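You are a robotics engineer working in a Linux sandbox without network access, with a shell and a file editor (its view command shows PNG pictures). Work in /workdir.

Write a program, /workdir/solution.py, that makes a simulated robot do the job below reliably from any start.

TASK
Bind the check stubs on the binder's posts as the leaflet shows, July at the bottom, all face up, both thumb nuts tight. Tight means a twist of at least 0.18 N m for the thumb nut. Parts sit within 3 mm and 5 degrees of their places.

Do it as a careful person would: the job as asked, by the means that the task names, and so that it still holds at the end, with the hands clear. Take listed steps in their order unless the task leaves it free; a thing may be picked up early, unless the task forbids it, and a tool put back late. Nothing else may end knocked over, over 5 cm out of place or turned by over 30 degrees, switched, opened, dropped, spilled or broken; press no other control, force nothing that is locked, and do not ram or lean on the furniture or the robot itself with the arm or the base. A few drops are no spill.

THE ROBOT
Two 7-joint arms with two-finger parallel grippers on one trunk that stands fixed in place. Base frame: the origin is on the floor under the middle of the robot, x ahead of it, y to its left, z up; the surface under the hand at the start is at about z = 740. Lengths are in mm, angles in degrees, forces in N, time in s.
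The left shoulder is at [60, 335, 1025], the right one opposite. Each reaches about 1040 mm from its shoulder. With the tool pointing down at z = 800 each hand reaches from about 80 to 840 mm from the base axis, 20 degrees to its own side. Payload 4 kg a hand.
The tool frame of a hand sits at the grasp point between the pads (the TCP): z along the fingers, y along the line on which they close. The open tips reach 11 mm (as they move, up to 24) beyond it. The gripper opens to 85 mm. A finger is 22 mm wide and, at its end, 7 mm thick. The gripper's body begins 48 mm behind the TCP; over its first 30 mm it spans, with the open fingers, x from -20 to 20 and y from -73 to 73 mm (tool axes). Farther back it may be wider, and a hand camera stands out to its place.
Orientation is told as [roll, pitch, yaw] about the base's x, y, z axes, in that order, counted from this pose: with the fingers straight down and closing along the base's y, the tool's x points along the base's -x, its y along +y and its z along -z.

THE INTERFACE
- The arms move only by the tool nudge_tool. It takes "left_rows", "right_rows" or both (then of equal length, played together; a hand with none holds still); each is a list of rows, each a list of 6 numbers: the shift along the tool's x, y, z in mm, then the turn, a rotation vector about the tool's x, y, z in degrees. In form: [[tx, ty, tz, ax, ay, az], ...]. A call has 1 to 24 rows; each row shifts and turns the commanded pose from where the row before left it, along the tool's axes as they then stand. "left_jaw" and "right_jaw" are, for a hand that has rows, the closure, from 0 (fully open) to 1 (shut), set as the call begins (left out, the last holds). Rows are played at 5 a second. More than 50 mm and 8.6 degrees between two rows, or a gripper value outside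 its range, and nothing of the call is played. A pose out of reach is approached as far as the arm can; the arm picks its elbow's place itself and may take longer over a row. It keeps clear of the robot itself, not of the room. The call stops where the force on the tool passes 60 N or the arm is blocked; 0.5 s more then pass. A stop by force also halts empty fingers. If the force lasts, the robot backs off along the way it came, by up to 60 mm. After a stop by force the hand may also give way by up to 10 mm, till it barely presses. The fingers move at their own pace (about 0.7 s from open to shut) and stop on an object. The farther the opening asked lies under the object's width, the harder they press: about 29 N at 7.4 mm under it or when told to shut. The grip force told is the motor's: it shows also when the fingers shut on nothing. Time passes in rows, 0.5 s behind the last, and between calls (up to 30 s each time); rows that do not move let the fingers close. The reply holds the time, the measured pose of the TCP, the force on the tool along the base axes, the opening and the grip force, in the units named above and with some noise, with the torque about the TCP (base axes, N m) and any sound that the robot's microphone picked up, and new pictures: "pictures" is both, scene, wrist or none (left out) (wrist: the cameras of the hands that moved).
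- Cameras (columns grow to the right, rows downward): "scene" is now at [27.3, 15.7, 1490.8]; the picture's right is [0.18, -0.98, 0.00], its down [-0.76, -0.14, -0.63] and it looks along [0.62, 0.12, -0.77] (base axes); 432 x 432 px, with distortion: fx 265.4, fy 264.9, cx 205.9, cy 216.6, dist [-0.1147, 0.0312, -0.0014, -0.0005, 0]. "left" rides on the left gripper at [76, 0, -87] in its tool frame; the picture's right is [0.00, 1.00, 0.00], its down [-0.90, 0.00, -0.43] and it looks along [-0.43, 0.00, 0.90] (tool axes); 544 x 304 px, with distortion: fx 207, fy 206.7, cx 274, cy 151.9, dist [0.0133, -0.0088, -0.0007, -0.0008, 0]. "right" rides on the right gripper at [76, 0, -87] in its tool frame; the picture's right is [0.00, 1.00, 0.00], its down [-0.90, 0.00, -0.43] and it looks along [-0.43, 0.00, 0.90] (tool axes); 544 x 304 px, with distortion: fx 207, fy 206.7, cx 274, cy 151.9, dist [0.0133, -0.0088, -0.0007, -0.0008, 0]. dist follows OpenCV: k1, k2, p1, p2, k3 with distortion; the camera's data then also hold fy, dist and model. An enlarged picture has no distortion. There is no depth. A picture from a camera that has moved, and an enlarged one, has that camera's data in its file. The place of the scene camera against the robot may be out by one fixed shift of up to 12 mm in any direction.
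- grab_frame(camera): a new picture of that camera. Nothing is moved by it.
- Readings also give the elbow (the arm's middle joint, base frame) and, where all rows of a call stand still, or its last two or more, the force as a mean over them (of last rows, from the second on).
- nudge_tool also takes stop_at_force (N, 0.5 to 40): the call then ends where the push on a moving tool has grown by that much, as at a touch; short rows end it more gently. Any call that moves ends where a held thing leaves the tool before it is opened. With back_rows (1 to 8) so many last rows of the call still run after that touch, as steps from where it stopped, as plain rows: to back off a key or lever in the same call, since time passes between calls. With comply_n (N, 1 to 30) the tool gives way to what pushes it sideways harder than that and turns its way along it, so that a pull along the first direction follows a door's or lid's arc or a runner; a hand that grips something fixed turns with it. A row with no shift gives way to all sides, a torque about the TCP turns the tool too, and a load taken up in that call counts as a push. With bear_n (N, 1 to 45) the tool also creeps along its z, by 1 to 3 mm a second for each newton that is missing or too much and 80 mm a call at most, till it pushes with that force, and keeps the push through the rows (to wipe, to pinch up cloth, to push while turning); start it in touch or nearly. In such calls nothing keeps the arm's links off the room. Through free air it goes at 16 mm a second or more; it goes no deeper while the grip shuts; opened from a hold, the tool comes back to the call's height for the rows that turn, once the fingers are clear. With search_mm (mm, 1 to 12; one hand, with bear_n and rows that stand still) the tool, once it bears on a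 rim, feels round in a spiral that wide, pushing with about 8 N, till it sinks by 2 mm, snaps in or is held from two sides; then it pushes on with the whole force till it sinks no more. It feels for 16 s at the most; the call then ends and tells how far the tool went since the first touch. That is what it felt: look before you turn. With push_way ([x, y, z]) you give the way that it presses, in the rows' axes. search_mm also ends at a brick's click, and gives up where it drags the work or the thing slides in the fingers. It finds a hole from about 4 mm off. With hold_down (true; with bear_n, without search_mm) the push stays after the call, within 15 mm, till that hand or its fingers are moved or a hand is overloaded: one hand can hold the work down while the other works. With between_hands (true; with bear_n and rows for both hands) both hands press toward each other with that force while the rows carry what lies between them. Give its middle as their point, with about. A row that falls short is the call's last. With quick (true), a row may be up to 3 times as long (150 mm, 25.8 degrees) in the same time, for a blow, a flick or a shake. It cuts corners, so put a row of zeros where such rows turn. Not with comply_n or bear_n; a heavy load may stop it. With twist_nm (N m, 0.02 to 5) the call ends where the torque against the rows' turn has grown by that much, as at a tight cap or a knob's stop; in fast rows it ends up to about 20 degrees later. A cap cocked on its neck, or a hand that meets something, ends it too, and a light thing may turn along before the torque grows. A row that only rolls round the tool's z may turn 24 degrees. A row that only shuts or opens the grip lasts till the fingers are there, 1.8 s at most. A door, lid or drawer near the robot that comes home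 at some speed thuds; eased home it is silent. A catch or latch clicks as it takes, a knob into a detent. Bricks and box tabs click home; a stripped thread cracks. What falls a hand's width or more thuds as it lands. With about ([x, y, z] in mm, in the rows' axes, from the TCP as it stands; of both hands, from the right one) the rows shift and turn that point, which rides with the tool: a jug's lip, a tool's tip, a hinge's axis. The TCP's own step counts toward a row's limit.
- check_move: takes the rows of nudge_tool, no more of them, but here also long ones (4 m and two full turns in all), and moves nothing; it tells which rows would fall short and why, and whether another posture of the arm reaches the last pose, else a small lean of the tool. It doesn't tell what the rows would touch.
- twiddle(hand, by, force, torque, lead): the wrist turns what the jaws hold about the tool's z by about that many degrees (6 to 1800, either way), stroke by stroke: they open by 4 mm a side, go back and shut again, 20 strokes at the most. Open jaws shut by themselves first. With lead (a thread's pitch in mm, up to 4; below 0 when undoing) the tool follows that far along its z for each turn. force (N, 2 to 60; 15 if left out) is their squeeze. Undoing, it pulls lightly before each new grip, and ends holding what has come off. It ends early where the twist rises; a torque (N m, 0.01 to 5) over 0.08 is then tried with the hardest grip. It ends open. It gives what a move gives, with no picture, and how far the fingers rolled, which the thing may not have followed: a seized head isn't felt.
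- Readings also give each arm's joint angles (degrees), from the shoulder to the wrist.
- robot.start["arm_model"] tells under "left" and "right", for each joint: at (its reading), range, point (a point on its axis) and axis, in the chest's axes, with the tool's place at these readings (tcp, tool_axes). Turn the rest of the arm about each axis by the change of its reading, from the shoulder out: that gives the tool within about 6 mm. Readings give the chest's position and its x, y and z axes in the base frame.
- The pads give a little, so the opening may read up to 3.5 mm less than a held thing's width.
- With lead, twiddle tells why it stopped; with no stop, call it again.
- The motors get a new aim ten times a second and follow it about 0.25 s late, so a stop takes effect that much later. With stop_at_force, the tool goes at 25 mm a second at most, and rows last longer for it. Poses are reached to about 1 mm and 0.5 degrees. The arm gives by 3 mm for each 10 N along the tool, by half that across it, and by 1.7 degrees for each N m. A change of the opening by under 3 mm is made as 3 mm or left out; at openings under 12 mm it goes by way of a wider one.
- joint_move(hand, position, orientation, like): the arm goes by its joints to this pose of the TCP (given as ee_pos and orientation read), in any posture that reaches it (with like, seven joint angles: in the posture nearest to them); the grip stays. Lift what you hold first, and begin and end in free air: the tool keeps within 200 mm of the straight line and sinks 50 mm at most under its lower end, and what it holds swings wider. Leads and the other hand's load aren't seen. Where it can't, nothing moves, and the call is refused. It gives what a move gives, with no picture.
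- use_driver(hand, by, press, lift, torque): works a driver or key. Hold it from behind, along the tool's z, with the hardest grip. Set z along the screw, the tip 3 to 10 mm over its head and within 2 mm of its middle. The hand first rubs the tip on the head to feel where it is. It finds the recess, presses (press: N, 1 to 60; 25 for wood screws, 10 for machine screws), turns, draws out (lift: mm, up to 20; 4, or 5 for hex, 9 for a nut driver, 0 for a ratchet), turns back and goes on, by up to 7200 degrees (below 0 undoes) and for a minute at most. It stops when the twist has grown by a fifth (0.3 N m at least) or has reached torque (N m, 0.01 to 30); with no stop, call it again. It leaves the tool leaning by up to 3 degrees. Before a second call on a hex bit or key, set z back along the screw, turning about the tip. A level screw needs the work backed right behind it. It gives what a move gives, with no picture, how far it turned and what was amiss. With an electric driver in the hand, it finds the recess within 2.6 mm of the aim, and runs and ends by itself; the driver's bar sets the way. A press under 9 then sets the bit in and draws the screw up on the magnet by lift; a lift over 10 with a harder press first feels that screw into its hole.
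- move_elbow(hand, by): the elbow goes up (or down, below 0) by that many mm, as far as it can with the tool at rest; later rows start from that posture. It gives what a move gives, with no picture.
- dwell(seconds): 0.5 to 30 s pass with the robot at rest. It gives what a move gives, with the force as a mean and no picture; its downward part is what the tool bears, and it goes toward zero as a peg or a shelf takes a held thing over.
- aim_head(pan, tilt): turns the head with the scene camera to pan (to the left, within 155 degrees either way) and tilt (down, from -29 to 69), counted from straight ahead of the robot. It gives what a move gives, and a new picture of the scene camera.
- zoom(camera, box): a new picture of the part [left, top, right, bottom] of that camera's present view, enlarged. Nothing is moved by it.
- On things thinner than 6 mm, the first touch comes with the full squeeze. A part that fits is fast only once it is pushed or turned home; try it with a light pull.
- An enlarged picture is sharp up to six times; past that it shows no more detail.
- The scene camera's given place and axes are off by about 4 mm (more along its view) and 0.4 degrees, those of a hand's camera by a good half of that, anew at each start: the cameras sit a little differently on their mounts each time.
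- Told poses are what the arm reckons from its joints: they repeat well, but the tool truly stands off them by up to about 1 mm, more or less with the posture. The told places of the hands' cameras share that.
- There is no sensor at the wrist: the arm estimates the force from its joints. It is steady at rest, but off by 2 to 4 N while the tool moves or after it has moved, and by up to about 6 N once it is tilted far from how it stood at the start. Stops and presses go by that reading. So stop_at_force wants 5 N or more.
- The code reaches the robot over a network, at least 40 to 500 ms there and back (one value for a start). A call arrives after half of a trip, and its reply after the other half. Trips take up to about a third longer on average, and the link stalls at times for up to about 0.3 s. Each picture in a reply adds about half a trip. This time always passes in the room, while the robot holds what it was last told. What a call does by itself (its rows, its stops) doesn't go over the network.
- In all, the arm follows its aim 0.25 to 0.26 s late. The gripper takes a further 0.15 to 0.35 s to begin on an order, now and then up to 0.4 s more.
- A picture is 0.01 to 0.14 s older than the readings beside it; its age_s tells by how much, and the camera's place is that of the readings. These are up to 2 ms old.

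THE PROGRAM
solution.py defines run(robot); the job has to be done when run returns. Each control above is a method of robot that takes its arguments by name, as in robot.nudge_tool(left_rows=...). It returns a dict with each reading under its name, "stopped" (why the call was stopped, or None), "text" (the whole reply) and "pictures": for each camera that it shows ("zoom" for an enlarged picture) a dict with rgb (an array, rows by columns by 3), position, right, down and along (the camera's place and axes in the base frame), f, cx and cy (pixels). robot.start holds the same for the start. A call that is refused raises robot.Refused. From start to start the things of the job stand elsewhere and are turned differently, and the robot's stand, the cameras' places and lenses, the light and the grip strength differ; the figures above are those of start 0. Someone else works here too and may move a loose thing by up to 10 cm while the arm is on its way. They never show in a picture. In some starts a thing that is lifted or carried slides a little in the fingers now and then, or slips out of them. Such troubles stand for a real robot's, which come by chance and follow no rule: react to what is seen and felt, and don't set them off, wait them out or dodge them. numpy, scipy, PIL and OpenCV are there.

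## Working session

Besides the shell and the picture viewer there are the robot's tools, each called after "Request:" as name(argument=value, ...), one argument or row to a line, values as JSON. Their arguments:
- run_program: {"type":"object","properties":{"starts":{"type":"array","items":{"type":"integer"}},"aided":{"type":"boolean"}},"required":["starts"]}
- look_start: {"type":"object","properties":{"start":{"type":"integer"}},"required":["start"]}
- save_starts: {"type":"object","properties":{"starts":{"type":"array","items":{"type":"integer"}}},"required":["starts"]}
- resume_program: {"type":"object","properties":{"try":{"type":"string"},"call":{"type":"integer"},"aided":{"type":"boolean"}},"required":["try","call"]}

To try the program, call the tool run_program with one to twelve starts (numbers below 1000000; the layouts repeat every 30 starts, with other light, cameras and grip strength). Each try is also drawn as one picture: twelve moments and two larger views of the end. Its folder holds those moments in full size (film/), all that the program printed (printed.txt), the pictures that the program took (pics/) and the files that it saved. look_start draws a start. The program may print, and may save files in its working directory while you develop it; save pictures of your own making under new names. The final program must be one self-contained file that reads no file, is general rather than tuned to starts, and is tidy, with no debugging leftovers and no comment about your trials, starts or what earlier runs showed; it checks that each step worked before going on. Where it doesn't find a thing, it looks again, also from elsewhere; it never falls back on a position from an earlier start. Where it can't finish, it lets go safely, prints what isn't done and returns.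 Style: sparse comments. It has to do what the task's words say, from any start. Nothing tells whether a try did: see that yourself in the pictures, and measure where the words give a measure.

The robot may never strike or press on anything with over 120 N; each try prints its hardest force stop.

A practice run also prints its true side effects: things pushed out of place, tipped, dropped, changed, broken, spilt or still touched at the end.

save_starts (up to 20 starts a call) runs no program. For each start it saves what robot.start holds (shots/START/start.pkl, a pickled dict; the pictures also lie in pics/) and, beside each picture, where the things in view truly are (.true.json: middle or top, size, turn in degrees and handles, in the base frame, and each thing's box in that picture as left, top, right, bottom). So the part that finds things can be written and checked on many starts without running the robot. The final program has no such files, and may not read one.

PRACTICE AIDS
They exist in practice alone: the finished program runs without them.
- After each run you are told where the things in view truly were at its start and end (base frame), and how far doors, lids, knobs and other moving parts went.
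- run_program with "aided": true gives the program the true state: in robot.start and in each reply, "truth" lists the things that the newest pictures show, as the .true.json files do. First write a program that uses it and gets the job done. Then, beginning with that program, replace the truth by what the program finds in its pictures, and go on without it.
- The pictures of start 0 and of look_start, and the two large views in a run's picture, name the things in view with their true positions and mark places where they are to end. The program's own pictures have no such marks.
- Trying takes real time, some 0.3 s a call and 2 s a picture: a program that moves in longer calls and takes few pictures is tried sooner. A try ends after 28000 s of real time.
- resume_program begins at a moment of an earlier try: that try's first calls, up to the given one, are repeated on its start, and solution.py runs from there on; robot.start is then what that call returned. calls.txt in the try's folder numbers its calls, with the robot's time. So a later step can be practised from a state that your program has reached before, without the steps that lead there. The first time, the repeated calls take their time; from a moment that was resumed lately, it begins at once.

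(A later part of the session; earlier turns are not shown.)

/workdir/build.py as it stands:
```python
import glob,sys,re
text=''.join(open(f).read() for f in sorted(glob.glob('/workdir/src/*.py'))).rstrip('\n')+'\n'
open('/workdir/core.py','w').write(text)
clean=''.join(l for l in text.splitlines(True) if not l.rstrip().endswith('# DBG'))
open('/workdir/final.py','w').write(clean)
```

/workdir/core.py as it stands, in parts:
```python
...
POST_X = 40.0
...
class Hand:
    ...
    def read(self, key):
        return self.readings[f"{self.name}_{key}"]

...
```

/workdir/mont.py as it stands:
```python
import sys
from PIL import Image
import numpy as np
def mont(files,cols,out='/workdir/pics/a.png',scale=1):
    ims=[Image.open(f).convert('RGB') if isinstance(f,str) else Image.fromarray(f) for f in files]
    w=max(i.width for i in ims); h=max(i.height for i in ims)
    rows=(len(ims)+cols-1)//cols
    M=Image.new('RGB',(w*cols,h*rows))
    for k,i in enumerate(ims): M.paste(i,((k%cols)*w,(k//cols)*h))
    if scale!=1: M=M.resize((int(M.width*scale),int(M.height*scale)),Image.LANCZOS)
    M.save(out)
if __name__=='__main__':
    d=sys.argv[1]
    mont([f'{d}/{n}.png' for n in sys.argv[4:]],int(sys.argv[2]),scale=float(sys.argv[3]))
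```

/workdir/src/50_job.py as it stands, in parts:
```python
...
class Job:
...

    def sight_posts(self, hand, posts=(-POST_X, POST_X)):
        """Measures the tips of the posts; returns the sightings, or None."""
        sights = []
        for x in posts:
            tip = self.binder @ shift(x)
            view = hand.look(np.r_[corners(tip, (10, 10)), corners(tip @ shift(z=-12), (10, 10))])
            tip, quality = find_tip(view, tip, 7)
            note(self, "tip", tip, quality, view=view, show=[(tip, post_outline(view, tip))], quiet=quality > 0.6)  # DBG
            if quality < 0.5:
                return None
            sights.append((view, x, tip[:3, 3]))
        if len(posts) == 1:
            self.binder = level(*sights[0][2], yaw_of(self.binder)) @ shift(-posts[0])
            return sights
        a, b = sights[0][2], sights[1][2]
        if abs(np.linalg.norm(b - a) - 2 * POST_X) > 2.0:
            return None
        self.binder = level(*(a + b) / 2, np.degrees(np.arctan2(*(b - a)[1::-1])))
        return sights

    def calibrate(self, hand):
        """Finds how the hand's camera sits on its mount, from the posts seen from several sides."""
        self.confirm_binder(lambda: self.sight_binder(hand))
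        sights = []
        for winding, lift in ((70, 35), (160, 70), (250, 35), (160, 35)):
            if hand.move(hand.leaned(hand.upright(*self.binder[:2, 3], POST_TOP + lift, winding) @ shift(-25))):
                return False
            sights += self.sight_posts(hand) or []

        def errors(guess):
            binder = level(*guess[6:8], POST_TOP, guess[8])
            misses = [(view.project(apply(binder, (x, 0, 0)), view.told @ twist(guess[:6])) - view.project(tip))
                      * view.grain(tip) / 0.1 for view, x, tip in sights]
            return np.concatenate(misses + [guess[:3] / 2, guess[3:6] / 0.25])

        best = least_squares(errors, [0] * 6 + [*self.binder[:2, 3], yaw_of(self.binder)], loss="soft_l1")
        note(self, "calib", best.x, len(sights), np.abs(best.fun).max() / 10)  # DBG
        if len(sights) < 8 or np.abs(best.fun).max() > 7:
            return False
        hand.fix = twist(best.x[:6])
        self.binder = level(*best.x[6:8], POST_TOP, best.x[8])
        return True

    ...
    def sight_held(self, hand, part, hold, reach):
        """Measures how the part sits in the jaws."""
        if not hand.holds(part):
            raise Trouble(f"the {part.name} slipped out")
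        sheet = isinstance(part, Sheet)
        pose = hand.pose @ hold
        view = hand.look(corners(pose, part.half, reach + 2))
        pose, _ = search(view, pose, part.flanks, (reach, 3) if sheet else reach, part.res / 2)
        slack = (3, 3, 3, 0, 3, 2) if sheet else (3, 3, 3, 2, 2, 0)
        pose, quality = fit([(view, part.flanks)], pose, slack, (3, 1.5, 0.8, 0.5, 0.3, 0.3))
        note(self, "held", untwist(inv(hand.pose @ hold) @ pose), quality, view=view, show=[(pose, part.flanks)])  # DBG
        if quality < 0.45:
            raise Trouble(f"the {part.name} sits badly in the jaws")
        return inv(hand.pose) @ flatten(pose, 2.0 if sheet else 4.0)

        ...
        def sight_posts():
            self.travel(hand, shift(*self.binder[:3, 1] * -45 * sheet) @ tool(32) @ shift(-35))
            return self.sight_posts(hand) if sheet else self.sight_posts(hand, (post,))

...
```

Request:
run_program(
  starts=[0,18],
  aided=true,
)

```text
start 0: the program ran to its end; ended at 70 s after 57 calls; force stops 0; side effects: none; picture: runs/025_start0/film.png
truly, at the start (base frame, mm): binder back middle [516.0, 87.0, 790.0], turned -113.0 degrees; july stub bundle middle [473.0, -256.0, 757.0], turned -84.0 degrees; august stub bundle middle [368.0, 445.0, 757.0], turned -91.0 degrees; september stub bundle middle [371.0, -108.0, 757.0], turned -88.0 degrees; third quarter divider middle [457.0, 283.0, 753.0], turned -88.0 degrees; october stub bundle middle [460.0, 443.0, 757.0], turned -90.0 degrees; november stub bundle middle [381.0, -262.0, 757.0], turned -87.0 degrees; december stub bundle middle [365.0, 291.0, 757.0], turned -94.0 degrees; fourth quarter divider middle [464.0, -108.0, 753.0], turned -84.0 degrees; binder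 cover middle [552.0, 441.0, 754.0], turned -91.0 degrees; post washer middle [555.0, 354.0, 747.0], turned 99.0 degrees; post washer middle [591.0, 381.0, 747.0], turned -2.0 degrees; thumb nut middle [556.0, -117.0, 751.0], turned 94.0 degrees; thumb nut middle [559.0, -239.0, 751.0], turned -163.0 degrees; right stub tray middle [468.0, -182.0, 746.0], turned -86.0 degrees; left stub tray middle [458.0, 363.0, 746.0], turned -91.0 degrees
truly, at the end (base frame, mm): binder back middle [516.0, 87.0, 790.0], turned -113.0 degrees; july stub bundle middle [473.0, -256.0, 757.0], turned -84.0 degrees; august stub bundle middle [368.0, 445.0, 757.0], turned -91.0 degrees; september stub bundle middle [371.0, -108.0, 757.0], turned -88.0 degrees; third quarter divider middle [457.0, 283.0, 753.0], turned -88.0 degrees; october stub bundle middle [460.0, 443.0, 757.0], turned -90.0 degrees; november stub bundle middle [381.0, -262.0, 757.0], turned -87.0 degrees; december stub bundle middle [365.0, 291.0, 757.0], turned -94.0 degrees; fourth quarter divider middle [464.0, -108.0, 753.0], turned -84.0 degrees; binder cover middle [552.0, 441.0, 754.0], turned -91.0 degrees; post washer middle [555.0, 354.0, 747.0], turned 99.0 degrees; post washer middle [591.0, 381.0, 747.0], turned -2.0 degrees; thumb nut middle [556.0, -117.0, 751.0], turned 94.0 degrees; thumb nut middle [559.0, -239.0, 751.0], turned -163.0 degrees; binder leaflet middle [771.0, 78.0, 873.0], turned -85.0 degrees; left stub tray middle [458.0, 363.0, 746.0], turned -91.0 degrees
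Not done: the posts are not to be seen

start 18: the program ran to its end; ended at 75 s after 57 calls; force stops 0; side effects: none; picture: runs/025_start18/film.png
truly, at the start (base frame, mm): binder back middle [665.0, -1.0, 790.0], turned -74.0 degrees; july stub bundle middle [607.0, -358.0, 757.0], turned -93.0 degrees; august stub bundle middle [528.0, 350.0, 757.0], turned -90.0 degrees; september stub bundle middle [527.0, -197.0, 757.0], turned -97.0 degrees; third quarter divider middle [620.0, 190.0, 753.0], turned -87.0 degrees; october stub bundle middle [620.0, 350.0, 757.0], turned -89.0 degrees; november stub bundle middle [515.0, -350.0, 757.0], turned -96.0 degrees; december stub bundle middle [528.0, 196.0, 757.0], turned -93.0 degrees; fourth quarter divider middle [619.0, -210.0, 753.0], turned -93.0 degrees; binder cover middle [712.0, 350.0, 754.0], turned -90.0 degrees; post washer middle [829.0, 258.0, 743.0], turned -89.0 degrees; post washer middle [723.0, 182.0, 747.0], turned 158.0 degrees; thumb nut middle [707.0, -196.0, 751.0], turned 72.0 degrees; thumb nut middle [669.0, -328.0, 751.0], turned -169.0 degrees; right stub tray middle [612.0, -284.0, 746.0], turned -95.0 degrees; left stub tray middle [620.0, 270.0, 746.0], turned -90.0 degrees
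truly, at the end (base frame, mm): binder back middle [665.0, -1.0, 790.0], turned -74.0 degrees; july stub bundle middle [607.0, -358.0, 757.0], turned -93.0 degrees; august stub bundle middle [528.0, 350.0, 757.0], turned -90.0 degrees; september stub bundle middle [527.0, -197.0, 757.0], turned -97.0 degrees; third quarter divider middle [620.0, 190.0, 753.0], turned -87.0 degrees; october stub bundle middle [620.0, 350.0, 757.0], turned -89.0 degrees; november stub bundle middle [515.0, -350.0, 757.0], turned -96.0 degrees; december stub bundle middle [528.0, 196.0, 757.0], turned -93.0 degrees; fourth quarter divider middle [619.0, -210.0, 753.0], turned -93.0 degrees; binder cover middle [712.0, 350.0, 754.0], turned -90.0 degrees; post washer middle [829.0, 258.0, 743.0], turned -89.0 degrees; post washer middle [723.0, 182.0, 747.0], turned 158.0 degrees; thumb nut middle [707.0, -196.0, 751.0], turned 72.0 degrees; thumb nut middle [669.0, -328.0, 751.0], turned -169.0 degrees; binder leaflet middle [945.0, 12.0, 873.0], turned -84.0 degrees; left stub tray middle [620.0, 270.0, 746.0], turned -90.0 degrees
Not done: the posts are not to be seen
```

```bash
cd /workdir; head -12 runs/025_start0/log.txt; head -8 runs/025_start18/log.txt; cat > m.py <<'EOF'
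import sys,glob
from mont import mont
d=glob.glob(f'/workdir/runs/{sys.argv[1]}')[0]
fs=[glob.glob(f'{d}/v{int(n):03d}_*.jpg')[0] if n.isdigit() else f'{d}/{n}' for n in sys.argv[4:]]
mont(fs,int(sys.argv[2]),scale=float(sys.argv[3]))
EOF
python3 m.py 025_start0 3 1 2 3 4 5 6 7
```

```text
   6.4 binder [508.2 90.9 747.5 -113.5 0.00] 0.73 v001
  18.4 sight [515.2 85.6 747.5 -113.5 0.00] 0.66 0.78 v002
  20.8 tip [546.2 116.1 840.0 -113.5 0.00] 0.65 v003
  20.8 tip [515.1 44.8 840.0 -113.5 0.00] 1.00 v004
  24.9 tip [544.6 116.7 840.0 -113.5 0.00] 0.91 v005
  24.9 tip [513.3 45.0 840.0 -113.5 0.00] 0.94 v006
  28.9 tip [544.4 115.0 840.0 -113.6 0.00] 0.98 v007
  28.9 tip [513.3 43.9 840.0 -113.6 0.00] 0.89 v008
  32.9 tip [544.6 115.8 840.0 -113.6 0.00] 0.77 v009
  32.9 tip [513.5 44.6 840.0 -113.6 0.00] 0.87 v010
  32.9 calib [-0.01 0.90 -3.40 -0.03 -0.01 -0.00 528.6 81.4 -113.6] 2 0.17 
  36.7 sight [516.2 87.3 747.5 -113.6 0.00] 0.68 0.63 v011
   7.2 binder [671.2 7.89 747.5 -73.5 0.00] 0.70 v001
  20.8 sight [665.0 -2.13 747.5 -74.5 0.00] 0.71 0.68 v002
  24.2 tip [668.8 44.3 840.0 -74.5 0.00] 0.71 v003
  24.2 tip [691.1 -35.3 840.0 -74.5 0.00] 0.61 v004
  28.3 tip [669.4 42.6 840.0 -74.5 0.00] 0.59 v005
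  28.3 tip [691.1 -36.5 840.0 -74.5 0.00] 0.58 v006
  32.4 tip [670.6 43.3 840.0 -74.5 0.00] 0.72 v007
  32.4 tip [692.7 -36.2 840.0 -74.5 0.00] 0.75 v008
```

View /workdir/pics/a.png

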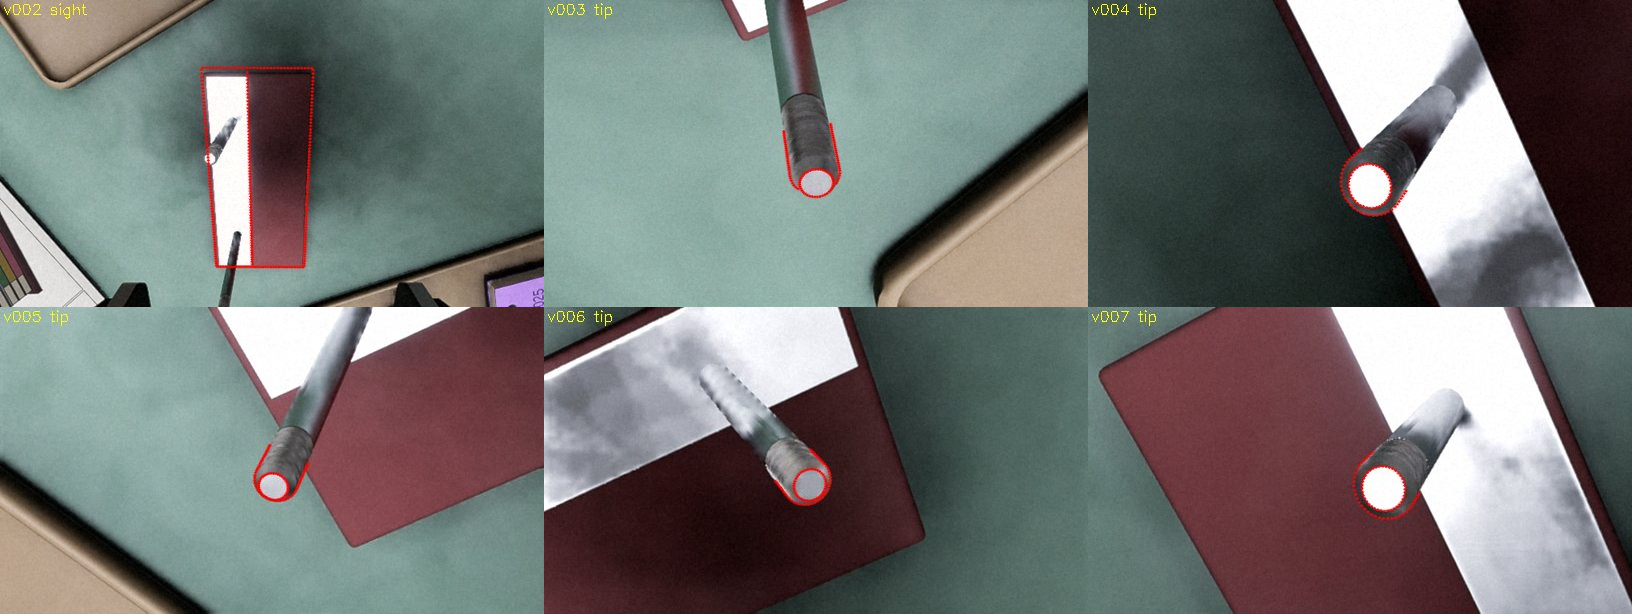

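```bash
cd /workdir && python3 - <<'EOF'
p='/workdir/src/50_job.py'
s=open(p).read()
s=s.replace("def sight_posts(self, hand, posts=(-POST_X, POST_X)):","def sight_posts(self, hand, posts=(-POST_X, POST_X), leeway=1.5):")
s=s.replace("2 * POST_X) > 2.0:","2 * POST_X) > leeway:")
s=s.replace("sights += self.sight_posts(hand) or []","sights += self.sight_posts(hand, leeway=6.0) or []")
s=s.replace("            if quality < 0.5:\n                return None\n            sights.append","            if quality < 0.45:\n                return None\n            sights.append")
open(p,'w').write(s)
EOF
python3 build.py; python3 m.py 025_start18 3 1 2 3 4 5 6 7
```

```text
(no output)
```

Request:
run_program(
  starts=[0,18],
  aided=true,
)

```text
start 0: the program ran to its end; ended at 470 s after 341 calls; force stops 0; side effects: none; picture: runs/026_start0/film.png
truly, at the start (base frame, mm): binder back middle [516.0, 87.0, 790.0], turned -113.0 degrees; july stub bundle middle [473.0, -256.0, 757.0], turned -84.0 degrees; august stub bundle middle [368.0, 445.0, 757.0], turned -91.0 degrees; september stub bundle middle [371.0, -108.0, 757.0], turned -88.0 degrees; third quarter divider middle [457.0, 283.0, 753.0], turned -88.0 degrees; october stub bundle middle [460.0, 443.0, 757.0], turned -90.0 degrees; november stub bundle middle [381.0, -262.0, 757.0], turned -87.0 degrees; december stub bundle middle [365.0, 291.0, 757.0], turned -94.0 degrees; fourth quarter divider middle [464.0, -108.0, 753.0], turned -84.0 degrees; binder cover middle [552.0, 441.0, 754.0], turned -91.0 degrees; post washer middle [555.0, 354.0, 747.0], turned 99.0 degrees; post washer middle [591.0, 381.0, 747.0], turned -2.0 degrees; thumb nut middle [556.0, -117.0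, 751.0], turned 94.0 degrees; thumb nut middle [559.0, -239.0, 751.0], turned -163.0 degrees; right stub tray middle [468.0, -182.0, 746.0], turned -86.0 degrees; left stub tray middle [458.0, 363.0, 746.0], turned -91.0 degrees
truly, at the end (base frame, mm): binder back middle [516.0, 87.0, 790.0], turned -113.0 degrees; july stub bundle middle [515.0, 87.0, 753.0], turned -113.0 degrees; august stub bundle middle [515.0, 87.0, 764.0], turned -113.0 degrees; september stub bundle middle [516.0, 87.0, 775.0], turned -113.0 degrees; third quarter divider middle [513.0, 81.0, 782.0], turned -114.0 degrees; october stub bundle middle [460.0, 443.0, 757.0], turned -90.0 degrees; november stub bundle middle [381.0, -262.0, 757.0], turned -87.0 degrees; december stub bundle middle [365.0, 291.0, 757.0], turned -94.0 degrees; fourth quarter divider middle [464.0, -108.0, 753.0], turned -84.0 degrees; binder cover middle [552.0, 441.0, 754.0], turned -91.0 degrees; post washer middle [555.0, 354.0, 747.0], turned 99.0 degrees; post washer middle [591.0, 381.0, 747.0], turned -2.0 degrees; thumb nut middle [556.0, -117.0, 751.0], turned 94.0 degrees; thumb nut middle [559.0, -239.0, 751.0], turned -163.0 degrees; left stub tray middle [458.0, 363.0, 746.0], turned -91.0 degrees; right stub tray middle [468.0, -182.0, 746.0], turned -86.0 degrees
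Trying again: the third quarter divider is not in place
 282.5 TROUBLE   TRUE [513.0 81.0 782.0 -114.0 0]
Trying again: the third quarter divider is not to be seen
 384.5 TROUBLE   TRUE [513.0 81.0 782.0 -114.0 0]
Trying again: no grip on the third quarter divider
 406.9 TROUBLE   TRUE [513.0 81.0 782.0 -114.0 0]
Trying again: no grip on the third quarter divider
 420.7 TROUBLE   TRUE [513.0 81.0 782.0 -114.0 0]
Trying again: no grip on the third quarter divider
 435.6 TROUBLE   TRUE [513.0 81.0 782.0 -114.0 0]
Trying again: no grip on the third quarter divider
 451.3 TROUBLE   TRUE [513.0 81.0 782.0 -114.0 0]
Trying again: no grip on the third quarter divider
 466.2 TROUBLE   TRUE [513.0 81.0 782.0 -114.0 0]
Not done: the third quarter divider could not be put on

start 18: the program ran to its end; ended at 1633 s after 1166 calls; force stops 0; side effects: none; picture: runs/026_start18/film.png
truly, at the start (base frame, mm): binder back middle [665.0, -1.0, 790.0], turned -74.0 degrees; july stub bundle middle [607.0, -358.0, 757.0], turned -93.0 degrees; august stub bundle middle [528.0, 350.0, 757.0], turned -90.0 degrees; september stub bundle middle [527.0, -197.0, 757.0], turned -97.0 degrees; third quarter divider middle [620.0, 190.0, 753.0], turned -87.0 degrees; october stub bundle middle [620.0, 350.0, 757.0], turned -89.0 degrees; november stub bundle middle [515.0, -350.0, 757.0], turned -96.0 degrees; december stub bundle middle [528.0, 196.0, 757.0], turned -93.0 degrees; fourth quarter divider middle [619.0, -210.0, 753.0], turned -93.0 degrees; binder cover middle [712.0, 350.0, 754.0], turned -90.0 degrees; post washer middle [829.0, 258.0, 743.0], turned -89.0 degrees; post washer middle [723.0, 182.0, 747.0], turned 158.0 degrees; thumb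 nut middle [707.0, -196.0, 751.0], turned 72.0 degrees; thumb nut middle [669.0, -328.0, 751.0], turned -169.0 degrees; right stub tray middle [612.0, -284.0, 746.0], turned -95.0 degrees; left stub tray middle [620.0, 270.0, 746.0], turned -90.0 degrees
truly, at the end (base frame, mm): binder back middle [665.0, 0.0, 790.0], turned -75.0 degrees; july stub bundle middle [666.0, -1.0, 753.0], turned -75.0 degrees; august stub bundle middle [665.0, -1.0, 764.0], turned -75.0 degrees; september stub bundle middle [665.0, -1.0, 775.0], turned -75.0 degrees; third quarter divider middle [666.0, -6.0, 782.0], turned -75.0 degrees; october stub bundle middle [666.0, -1.0, 788.0], turned -75.0 degrees; november stub bundle middle [666.0, 0.0, 799.0], turned -75.0 degrees; december stub bundle middle [665.0, -1.0, 810.0], turned -75.0 degrees; binder cover middle [666.0, -1.0, 820.0], turned -75.0 degrees; thumb nut middle [707.0, -196.0, 751.0], turned 72.0 degrees; thumb nut middle [670.0, 42.0, 840.0], turned -135.0 degrees; right stub tray middle [612.0, -284.0, 746.0], turned -95.0 degrees; left stub tray middle [621.0, 270.0, 746.0], turned -90.0 degrees
Trying again: no grip on the washer
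 612.0 TROUBLE   TRUE [670.0 42.0 825.0 141.0 0] [838.0 261.0 743.0 -91.0 0]
Trying again: no grip on the washer
 629.3 TROUBLE   TRUE [670.0 42.0 825.0 141.0 0] [848.0 265.0 743.0 -94.0 0]
Trying again: no grip on the washer
 650.8 TROUBLE   TRUE [670.0 42.0 825.0 141.0 0] [850.0 265.0 743.0 -95.0 0]
Trying again: the thumb nut is not to be seen
 793.6 TROUBLE   TRUE [669.0 -328.0 751.0 -169.0 0] [707.0 -196.0 751.0 72.0 0]
Trying again: the thumb nut is not to be seen
 867.0 TROUBLE   TRUE [669.0 -328.0 751.0 -169.0 0] [707.0 -196.0 751.0 72.0 0]
Trying again: the thumb nut is not to be seen
 940.5 TROUBLE   TRUE [669.0 -328.0 751.0 -169.0 0] [707.0 -196.0 751.0 72.0 0]
Trying again: the thumb nut is not to be seen
1014.3 TROUBLE   TRUE [669.0 -328.0 751.0 -169.0 0] [707.0 -196.0 751.0 72.0 0]
Trying again: the thumb nut is not to be seen
1088.2 TROUBLE   TRUE [669.0 -328.0 751.0 -169.0 0] [707.0 -196.0 751.0 72.0 0]
Trying again: the thumb nut is not to be seen
1245.1 TROUBLE   TRUE [670.0 42.0 840.0 -135.0 0] [707.0 -196.0 751.0 72.0 0]
Trying again: the thumb nut is not to be seen
1309.9 TROUBLE   TRUE [670.0 42.0 840.0 -135.0 0] [707.0 -196.0 751.0 72.0 0]
Trying again: the thumb nut is not to be seen
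1374.6 TROUBLE   TRUE [670.0 42.0 840.0 -135.0 0] [707.0 -196.0 751.0 72.0 0]
Trying again: the thumb nut is not to be seen
1439.1 TROUBLE   TRUE [670.0 42.0 840.0 -135.0 0] [707.0 -196.0 751.0 72.0 0]
Trying again: the thumb nut is not to be seen
1503.7 TROUBLE   TRUE [670.0 42.0 840.0 -135.0 0] [707.0 -196.0 751.0 72.0 0]
Trying again: the thumb nut is not to be seen
1568.2 TROUBLE   TRUE [670.0 42.0 840.0 -135.0 0] [707.0 -196.0 751.0 72.0 0]
Trying again: the thumb nut is not to be seen
1632.7 TROUBLE   TRUE [670.0 42.0 840.0 -135.0 0] [707.0 -196.0 751.0 72.0 0]
Not done: the thumb nut could not be put on
```

```bash
cd /workdir; grep -v " tip " runs/026_start0/log.txt | cut -c1-150 | head -66
```

```text
   6.4 binder [508.2 90.9 747.5 -113.5 0.00] 0.73 v001
  18.3 sight [515.2 85.6 747.5 -113.6 0.00] 0.65 0.80 v002
  32.9 calib [-0.47 -0.74 -4.26 -0.06 0.21 0.07 529.6 79.8 -113.6] 8 0.21 
  41.7 sight [516.4 86.7 747.5 -113.1 0.00] 0.68 0.98 v011
  57.5 calib [1.73 -0.17 0.15 -0.22 -0.21 -0.16 531.2 78.9 -113.0] 8 0.16 
  57.5 survey [1 1 1 1 1 1 1 1 1 3 3 2 2] v020
  57.5 scene [8.35 -5.64] 
  64.6 far July stubs [473.6 -257.6 763.2 -84.0 0.99] 0.90 1.00 [226.8 169.8 204.6] 0.00 v021
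  71.5 near [473.5 -257.2 762.9 -84.0 0.29] 0.89 0.93 v022
  77.1 down -1.04 [0.70 0.60 0.10] - 
  80.6 shut 53.8 28.3 [1.20 0.30 -0.70] 
  82.2 held [-0.21 0.31 0.08 -0.00 -0.14 0.17] 0.92 v023
  86.3 held [-0.39 0.29 -0.46 0.00 -0.24 -0.02] 0.94 v026
  95.4 held [-0.07 -0.01 0.34 -0.00 0.01 0.06] 0.96 v027
  95.4 miss [0.04 0.33 0.04] 
  97.7 held [0.03 -0.07 -0.07 -0.00 0.20 0.03] 0.95 v028
  97.7 enter 0.10 5.23 [1.40 0.50 -1.80] - 
 102.7 low 0.97 [0.20 1.60 0.20] 53.8 - 
 106.6 seated [-0.51 -1.05 -0.07 -0.09 -0.29 0.18] 0.95 [176.0 98.7 136.8] 0.04 0.16 v029
 118.6 far August stubs [367.9 445.1 763.7 -91.5 0.37] 0.88 0.93 [214.7 196.8 90.8] 0.03 v030
 125.4 near [368.0 444.8 763.3 -91.4 0.23] 0.89 0.93 v031
 132.3 down -1.31 [1.50 0.10 1.70] - 
 135.6 shut 53.8 28.6 [2.40 0.20 1.20] 
 137.3 held [0.11 -0.95 -0.38 -0.00 0.12 -0.52] 0.93 v032
 141.2 held [-0.03 0.19 0.08 0.00 0.49 0.02] 0.92 v035
 146.4 held [0.13 0.24 -0.06 -0.00 0.05 0.01] 0.89 v036
 146.4 miss [0.50 0.10 0.20] 
 153.0 held [0.03 -0.19 0.18 0.00 0.06 -0.00] 0.88 v037
 153.0 miss [1.10 0.15 0.08] 
 154.6 held [-0.26 0.11 -0.09 -0.00 0.03 0.00] 0.91 v038
 154.6 miss [0.32 0.14 0.21] 
 156.7 held [0.20 -0.05 0.15 -0.00 0.05 0.02] 0.91 v039
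 156.7 enter 0.19 4.56 [1.20 -0.40 0.50] - 
 161.2 low 1.84 [-0.90 0.60 1.10] 53.8 - 
 165.8 seated [0.30 -0.68 0.14 0.20 0.44 -0.20] 0.97 [156.2 134.8 49.6] 0.06 0.80 v040
 176.6 far September stubs [372.2 -109.8 762.9 -88.0 0.48] 0.87 0.98 [94.4 157.2 112.0] 0.03 v041
 183.7 near [372.2 -109.3 762.8 -88.0 0.48] 0.83 0.93 v042
 189.2 down -1.13 [0.60 1.30 0.50] - 
 192.6 shut 53.8 28.1 [-0.30 -0.80 0.00] 
 194.3 held [-0.30 0.45 0.18 0.00 -0.05 0.04] 0.91 v043
 197.6 held [-0.32 0.16 0.15 0.00 0.18 0.06] 0.90 v046
 204.2 held [-0.16 0.14 -0.45 -0.00 -0.14 -0.05] 0.88 v047
 204.2 miss [0.30 0.14 0.34] 
 206.3 held [0.15 -0.00 0.65 0.00 0.21 0.01] 0.85 v048
 206.3 enter 0.65 4.90 [0.60 0.70 -0.20] - 
 210.3 low 1.20 [2.20 -0.30 -1.40] 53.8 - 
 214.4 seated [0.03 0.11 0.39 -0.14 0.36 0.11] 0.99 [61.7 110.1 72.6] 0.05 0.42 v049
 222.1 far third quarter divider [456.8 288.6 752.6 -88.3 1.74] 0.72 0.96 [46.2 48.7 55.8] 0.01 v050
 224.1 near [456.6 289.0 753.6 -88.5 0.29] 0.68 0.92 v051
 230.7 down -2.10 [0.30 -0.50 0.80] - 
 234.3 shut 53.8 18.9 [0.50 -0.40 0.20] 
 236.0 held [0.58 -0.01 0.09 0.00 0.08 -0.25] 0.92 v052
 238.9 held [0.17 0.43 -0.35 -0.00 0.47 0.09] 0.94 v055
 247.8 held [0.29 -0.37 0.16 0.00 0.61 -0.03] 0.94 v056
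 247.8 miss [0.74 0.19 0.25] 
 254.6 held [-0.35 0.15 -0.11 0.00 0.48 -0.01] 0.92 v057
 254.6 miss [0.84 0.59 0.04] 
 261.4 held [0.23 -0.10 -0.12 0.00 0.50 -0.01] 0.90 v058
 261.4 miss [0.27 0.39 0.18] 
 263.6 held [-0.56 0.26 0.34 0.00 0.17 0.01] 0.89 v059
 263.6 enter 0.56 4.54 [1.20 -0.20 1.20] - 
 267.1 low 3.86 [-0.20 -0.90 2.70] 53.8 - 
 271.2 seated [0.56 0.65 4.42 -0.23 -3.84 -0.41] 0.92 [32.6 34.2 40.0] 0.02 0.21 v060
 279.1 press -0.12 [0.30 0.70 4.20] 
 282.5 seated [0.83 0.81 4.22 -0.26 -3.83 -0.29] 0.92 [32.8 34.8 39.9] 0.01 0.20 v061
 282.5 TROUBLE   TRUE [513.0 81.0 782.0 -114.0 0]
```

```bash
cd /workdir && grep -v " tip " runs/026_start18/log.txt | cut -c1-170 | awk '$1>530 && $1<800' | grep -v "held\|miss"; grep seated runs/026_start18/log.txt | cut -c1-150; grep -v " tip " runs/026_start18/log.txt | cut -c1-170 | awk '$1>1090 && $1<1200'
```

```text
 553.2 enter 0.42 4.95 [0.90 1.20 0.00] - 
 555.2 low 3.25 [0.00 -1.40 0.50] 55.9 - 
 559.2 seated [0.75 0.42 -0.76 0.34 -0.09 -0.02] 0.95 [85.4 50.4 52.5] 0.04 0.37 v113
 562.9 far washer [724.8 181.8 755.2 -0.00 0.88] 0.93 0.90 [200.8 205.9 212.4] 0.02 v114
 566.3 near [723.9 182.0 750.9 -0.00 0.53] 0.88 0.85 v115
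 571.6 down -0.85 [-0.50 0.20 -0.20] - 
 575.2 shut 20.4 24.8 [-2.70 1.10 1.00] 
 585.8 enter 0.75 4.91 [-1.40 -0.80 0.20] - 
 587.8 low 1.59 [-0.10 -0.50 0.10] 20.4 - 
 591.8 seated [0.09 -0.02 1.77 -0.53 0.41 -0.00] 1.00 [73.1 73.1 73.9] 0.03 0.23 v121
 601.1 far washer [828.7 259.4 752.2 0.00 0.63] 0.94 0.87 [229.7 232.2 235.7] 0.02 v122
 603.0 near [829.8 258.7 746.8 -0.00 0.79] 0.81 0.82 v123
 608.4 down -1.37 [-0.50 0.30 3.50] - 
 612.0 shut 0.00 15.0 [-1.10 1.10 2.40] 
 612.0 TROUBLE   TRUE [670.0 42.0 825.0 141.0 0] [838.0 261.0 743.0 -91.0 0]
 618.4 far washer [840.8 264.2 751.5 -0.00 1.43] 0.95 0.84 [244.1 244.6 247.5] 0.02 v124
 620.2 near [841.8 263.6 746.8 -0.01 0.84] 0.87 0.81 v125
 625.7 down -1.09 [-1.20 1.10 2.00] - 
 629.3 shut 0.00 20.3 [1.40 -0.10 1.20] 
 629.3 TROUBLE   TRUE [670.0 42.0 825.0 141.0 0] [848.0 265.0 743.0 -94.0 0]
 635.6 far washer [848.7 267.0 751.8 -0.01 1.04] 0.95 0.86 [232.8 233.7 235.6] 0.03 v126
 637.5 near [849.9 266.4 747.0 -0.01 0.51] 0.85 0.81 v127
 650.8 down 34.5 [1.10 2.00 0.70] - 
 650.8 TROUBLE   TRUE [670.0 42.0 825.0 141.0 0] [850.0 265.0 743.0 -95.0 0]
 658.3 far washer [848.7 267.4 752.1 -0.01 0.40] 0.95 0.81 [217.6 218.4 220.1] 0.03 v128
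 660.2 near [850.4 266.4 745.9 -0.02 1.42] 0.80 0.78 v129
 673.2 down 0.06 [-1.40 -0.70 -0.10] stopped in row 16 (left hand): the force on the tool changed by as much as was asked; the  
 677.4 shut 20.8 24.8 [-0.20 1.20 1.00] 
 690.5 enter 0.58 4.22 [-1.00 1.30 1.30] - 
 692.6 low 2.00 [0.40 1.30 1.60] 20.8 - 
 696.8 seated [0.48 0.75 3.06 0.48 0.31 -0.00] 1.00 [138.7 143.8 149.5] 0.02 0.26 v135
 705.9 far thumb nut [669.8 -329.3 763.6 0.01 1.84] 0.87 0.69 [254.5 252.7 154.8] 0.43 v136
 708.5 far thumb nut [707.4 -196.5 764.3 0.00 1.23] 0.87 0.67 [254.7 254.8 210.5] 0.66 v137
 716.5 far thumb nut [626.5 318.9 768.6 0.00 0.83] 0.20 0.41 [92.1 78.4 62.7] 0.57 v138
 720.4 survey [0 0 2 2] v139
 729.5 far thumb nut [669.6 -329.5 763.4 0.01 1.46] 0.88 0.71 [254.4 254.1 164.3] 0.47 v140
 732.2 far thumb nut [707.3 -197.0 764.0 0.01 1.56] 0.87 0.61 [254.9 254.4 188.9] 0.58 v141
 735.0 survey [2 2 0 0] v142
 750.1 survey [1 1 1 1] v143
 762.5 far thumb nut [669.4 -329.5 763.6 0.01 1.71] 0.87 0.66 [254.8 253.3 152.9] 0.42 v144
 768.9 survey [2 2 1 1] v145
 774.5 far thumb nut [669.6 -329.1 763.8 0.01 1.63] 0.86 0.65 [254.7 254.8 174.4] 0.52 v146
 784.7 survey [3 3 0 0] v147
 793.6 TROUBLE   TRUE [669.0 -328.0 751.0 -169.0 0] [707.0 -196.0 751.0 72.0 0]
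 793.6 survey [0 0 2 2] v148
 130.6 seated [0.25 0.61 0.41 -0.29 -0.21 -0.15] 0.92 [164.2 96.0 124.5] 0.07 0.11 v032
 201.1 seated [0.72 -0.33 0.47 -0.21 -0.10 0.24] 0.97 [170.2 150.1 55.4] 0.04 0.80 v044
 239.5 seated [-0.02 -0.73 0.66 0.68 0.42 -0.16] 0.91 [65.7 120.4 75.8] 0.07 0.43 v053
 307.8 seated [-0.13 0.40 2.60 -0.67 -2.36 0.54] 0.83 [44.5 47.8 52.6] 0.01 0.19 v065
 352.4 seated [0.82 0.57 1.31 0.02 -0.54 -0.02] 0.94 [164.2 85.4 41.7] 0.11 0.95 v074
 402.6 seated [-0.17 0.21 0.44 1.16 0.13 -0.16] 0.98 [56.0 97.1 161.5] 0.09 1.00 v083
 447.8 seated [0.82 0.13 0.51 -0.35 -0.37 -0.31] 0.93 [84.6 59.9 131.8] 0.02 0.46 v092
 496.2 seated [-0.35 0.23 0.66 -0.60 0.31 -0.06] 0.94 [152.1 158.6 157.7] 0.01 0.18 v102
 559.2 seated [0.75 0.42 -0.76 0.34 -0.09 -0.02] 0.95 [85.4 50.4 52.5] 0.04 0.37 v113
 591.8 seated [0.09 -0.02 1.77 -0.53 0.41 -0.00] 1.00 [73.1 73.1 73.9] 0.03 0.23 v121
 696.8 seated [0.48 0.75 3.06 0.48 0.31 -0.00] 1.00 [138.7 143.8 149.5] 0.02 0.26 v135
1175.9 seated [-0.21 1.08 0.88 1.06 0.44 -0.00] 0.91 [68.5 46.2 6.95] 0.00 0.96 v198
1097.7 far thumb nut [669.4 -329.4 763.3 0.01 1.94] 0.87 0.71 [252.8 248.5 149.0] 0.41 v185
1100.4 far thumb nut [707.0 -196.6 764.1 0.01 1.39] 0.88 0.67 [252.9 253.7 185.0] 0.56 v186
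1103.2 survey [1 1 0 0] v187
1118.4 survey [2 2 2 2] v188
1130.8 far thumb nut [669.3 -329.5 763.6 0.01 1.18] 0.88 0.69 [254.5 253.7 161.8] 0.46 v189
1132.8 far thumb nut [669.0 -328.8 762.8 -0.00 0.62] 0.85 0.79 [222.2 200.5 84.9] 0.14 v190
1135.1 near [668.6 -329.4 758.4 -0.00 1.21] 0.64 0.78 v191
1141.0 down -1.66 [1.50 -0.70 0.00] - 
1144.4 shut 24.0 24.9 [1.60 -0.40 -1.30] 
1146.1 held [-1.15 -0.30 -1.07 -0.34 -0.08 -0.00] 0.85 v192
1150.3 held [0.03 0.66 0.22 -0.52 -0.38 -0.00] 0.87 v194
1159.0 held [-0.28 0.27 -0.05 -0.16 -1.79 -0.00] 0.87 v195
1159.0 miss [0.86 0.27 0.21] 
1165.8 held [-0.18 0.01 -0.33 -0.16 -1.69 0.00] 0.88 v196
1165.8 miss [0.43 0.16 0.44] 
1168.8 held [0.50 -0.32 0.45 -0.04 -2.02 -0.00] 0.87 v197
1168.8 enter 0.58 4.39 [-1.70 -1.10 -2.00] - 
1171.4 low 10.9 [0.40 -1.40 1.30] 24.0 - 
1175.9 seated [-0.21 1.08 0.88 1.06 0.44 -0.00] 0.91 [68.5 46.2 6.95] 0.00 0.96 v198
1180.9 survey [0 0 2 2] v199
1190.3 far thumb nut [707.4 -196.7 764.2 0.01 1.71] 0.87 0.71 [254.6 253.2 176.3] 0.53 v200
1198.7 far thumb nut [763.4 70.0 767.2 0.00 0.28] 0.15 0.30 [94.4 116.4 107.4] 0.86 v201
```

```bash
cd /workdir && python3 - <<'EOF'
import glob
from mont import mont
g=lambda s,n: glob.glob(f'runs/026_start{s}/v{n:03d}_*.jpg')[0]
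mont([g(0,60),g(0,49),g(18,65),g(18,122),g(18,123),g(18,135),g(18,136),g(18,191),g(18,198)],3)
EOF
grep -n "" runs/026_start18/calls.txt | awk -F'[ :]' '{print}' | sed -n '470,500p' | cut -c1-260
```

```text
470:470 724.4 s zoom
471:471 724.7 s zoom
472:472 725.0 s zoom
473:473 725.4 s zoom
474:474 729.5 s nudge_tool
475:475 729.7 s zoom
476:476 732.2 s nudge_tool
477:477 732.4 s zoom
478:478 735.0 s nudge_tool
479:479 735.2 s grab_frame
480:480 735.5 s zoom
481:481 735.9 s zoom
482:482 736.2 s zoom
483:483 736.5 s zoom
484:484 740.0 s nudge_tool
485:485 743.7 s nudge_tool
486:486 749.2 s nudge_tool
487:487 750.1 s nudge_tool
488:488 750.3 s grab_frame
489:489 750.6 s zoom
490:490 750.9 s zoom
491:491 751.2 s zoom
492:492 751.5 s zoom
493:493 757.7 s nudge_tool
494:494 759.0 s nudge_tool
495:495 762.5 s nudge_tool
496:496 762.7 s zoom
497:497 766.4 s nudge_tool
498:498 768.9 s nudge_tool
499:499 769.1 s grab_frame
500:500 769.4 s zoom
```

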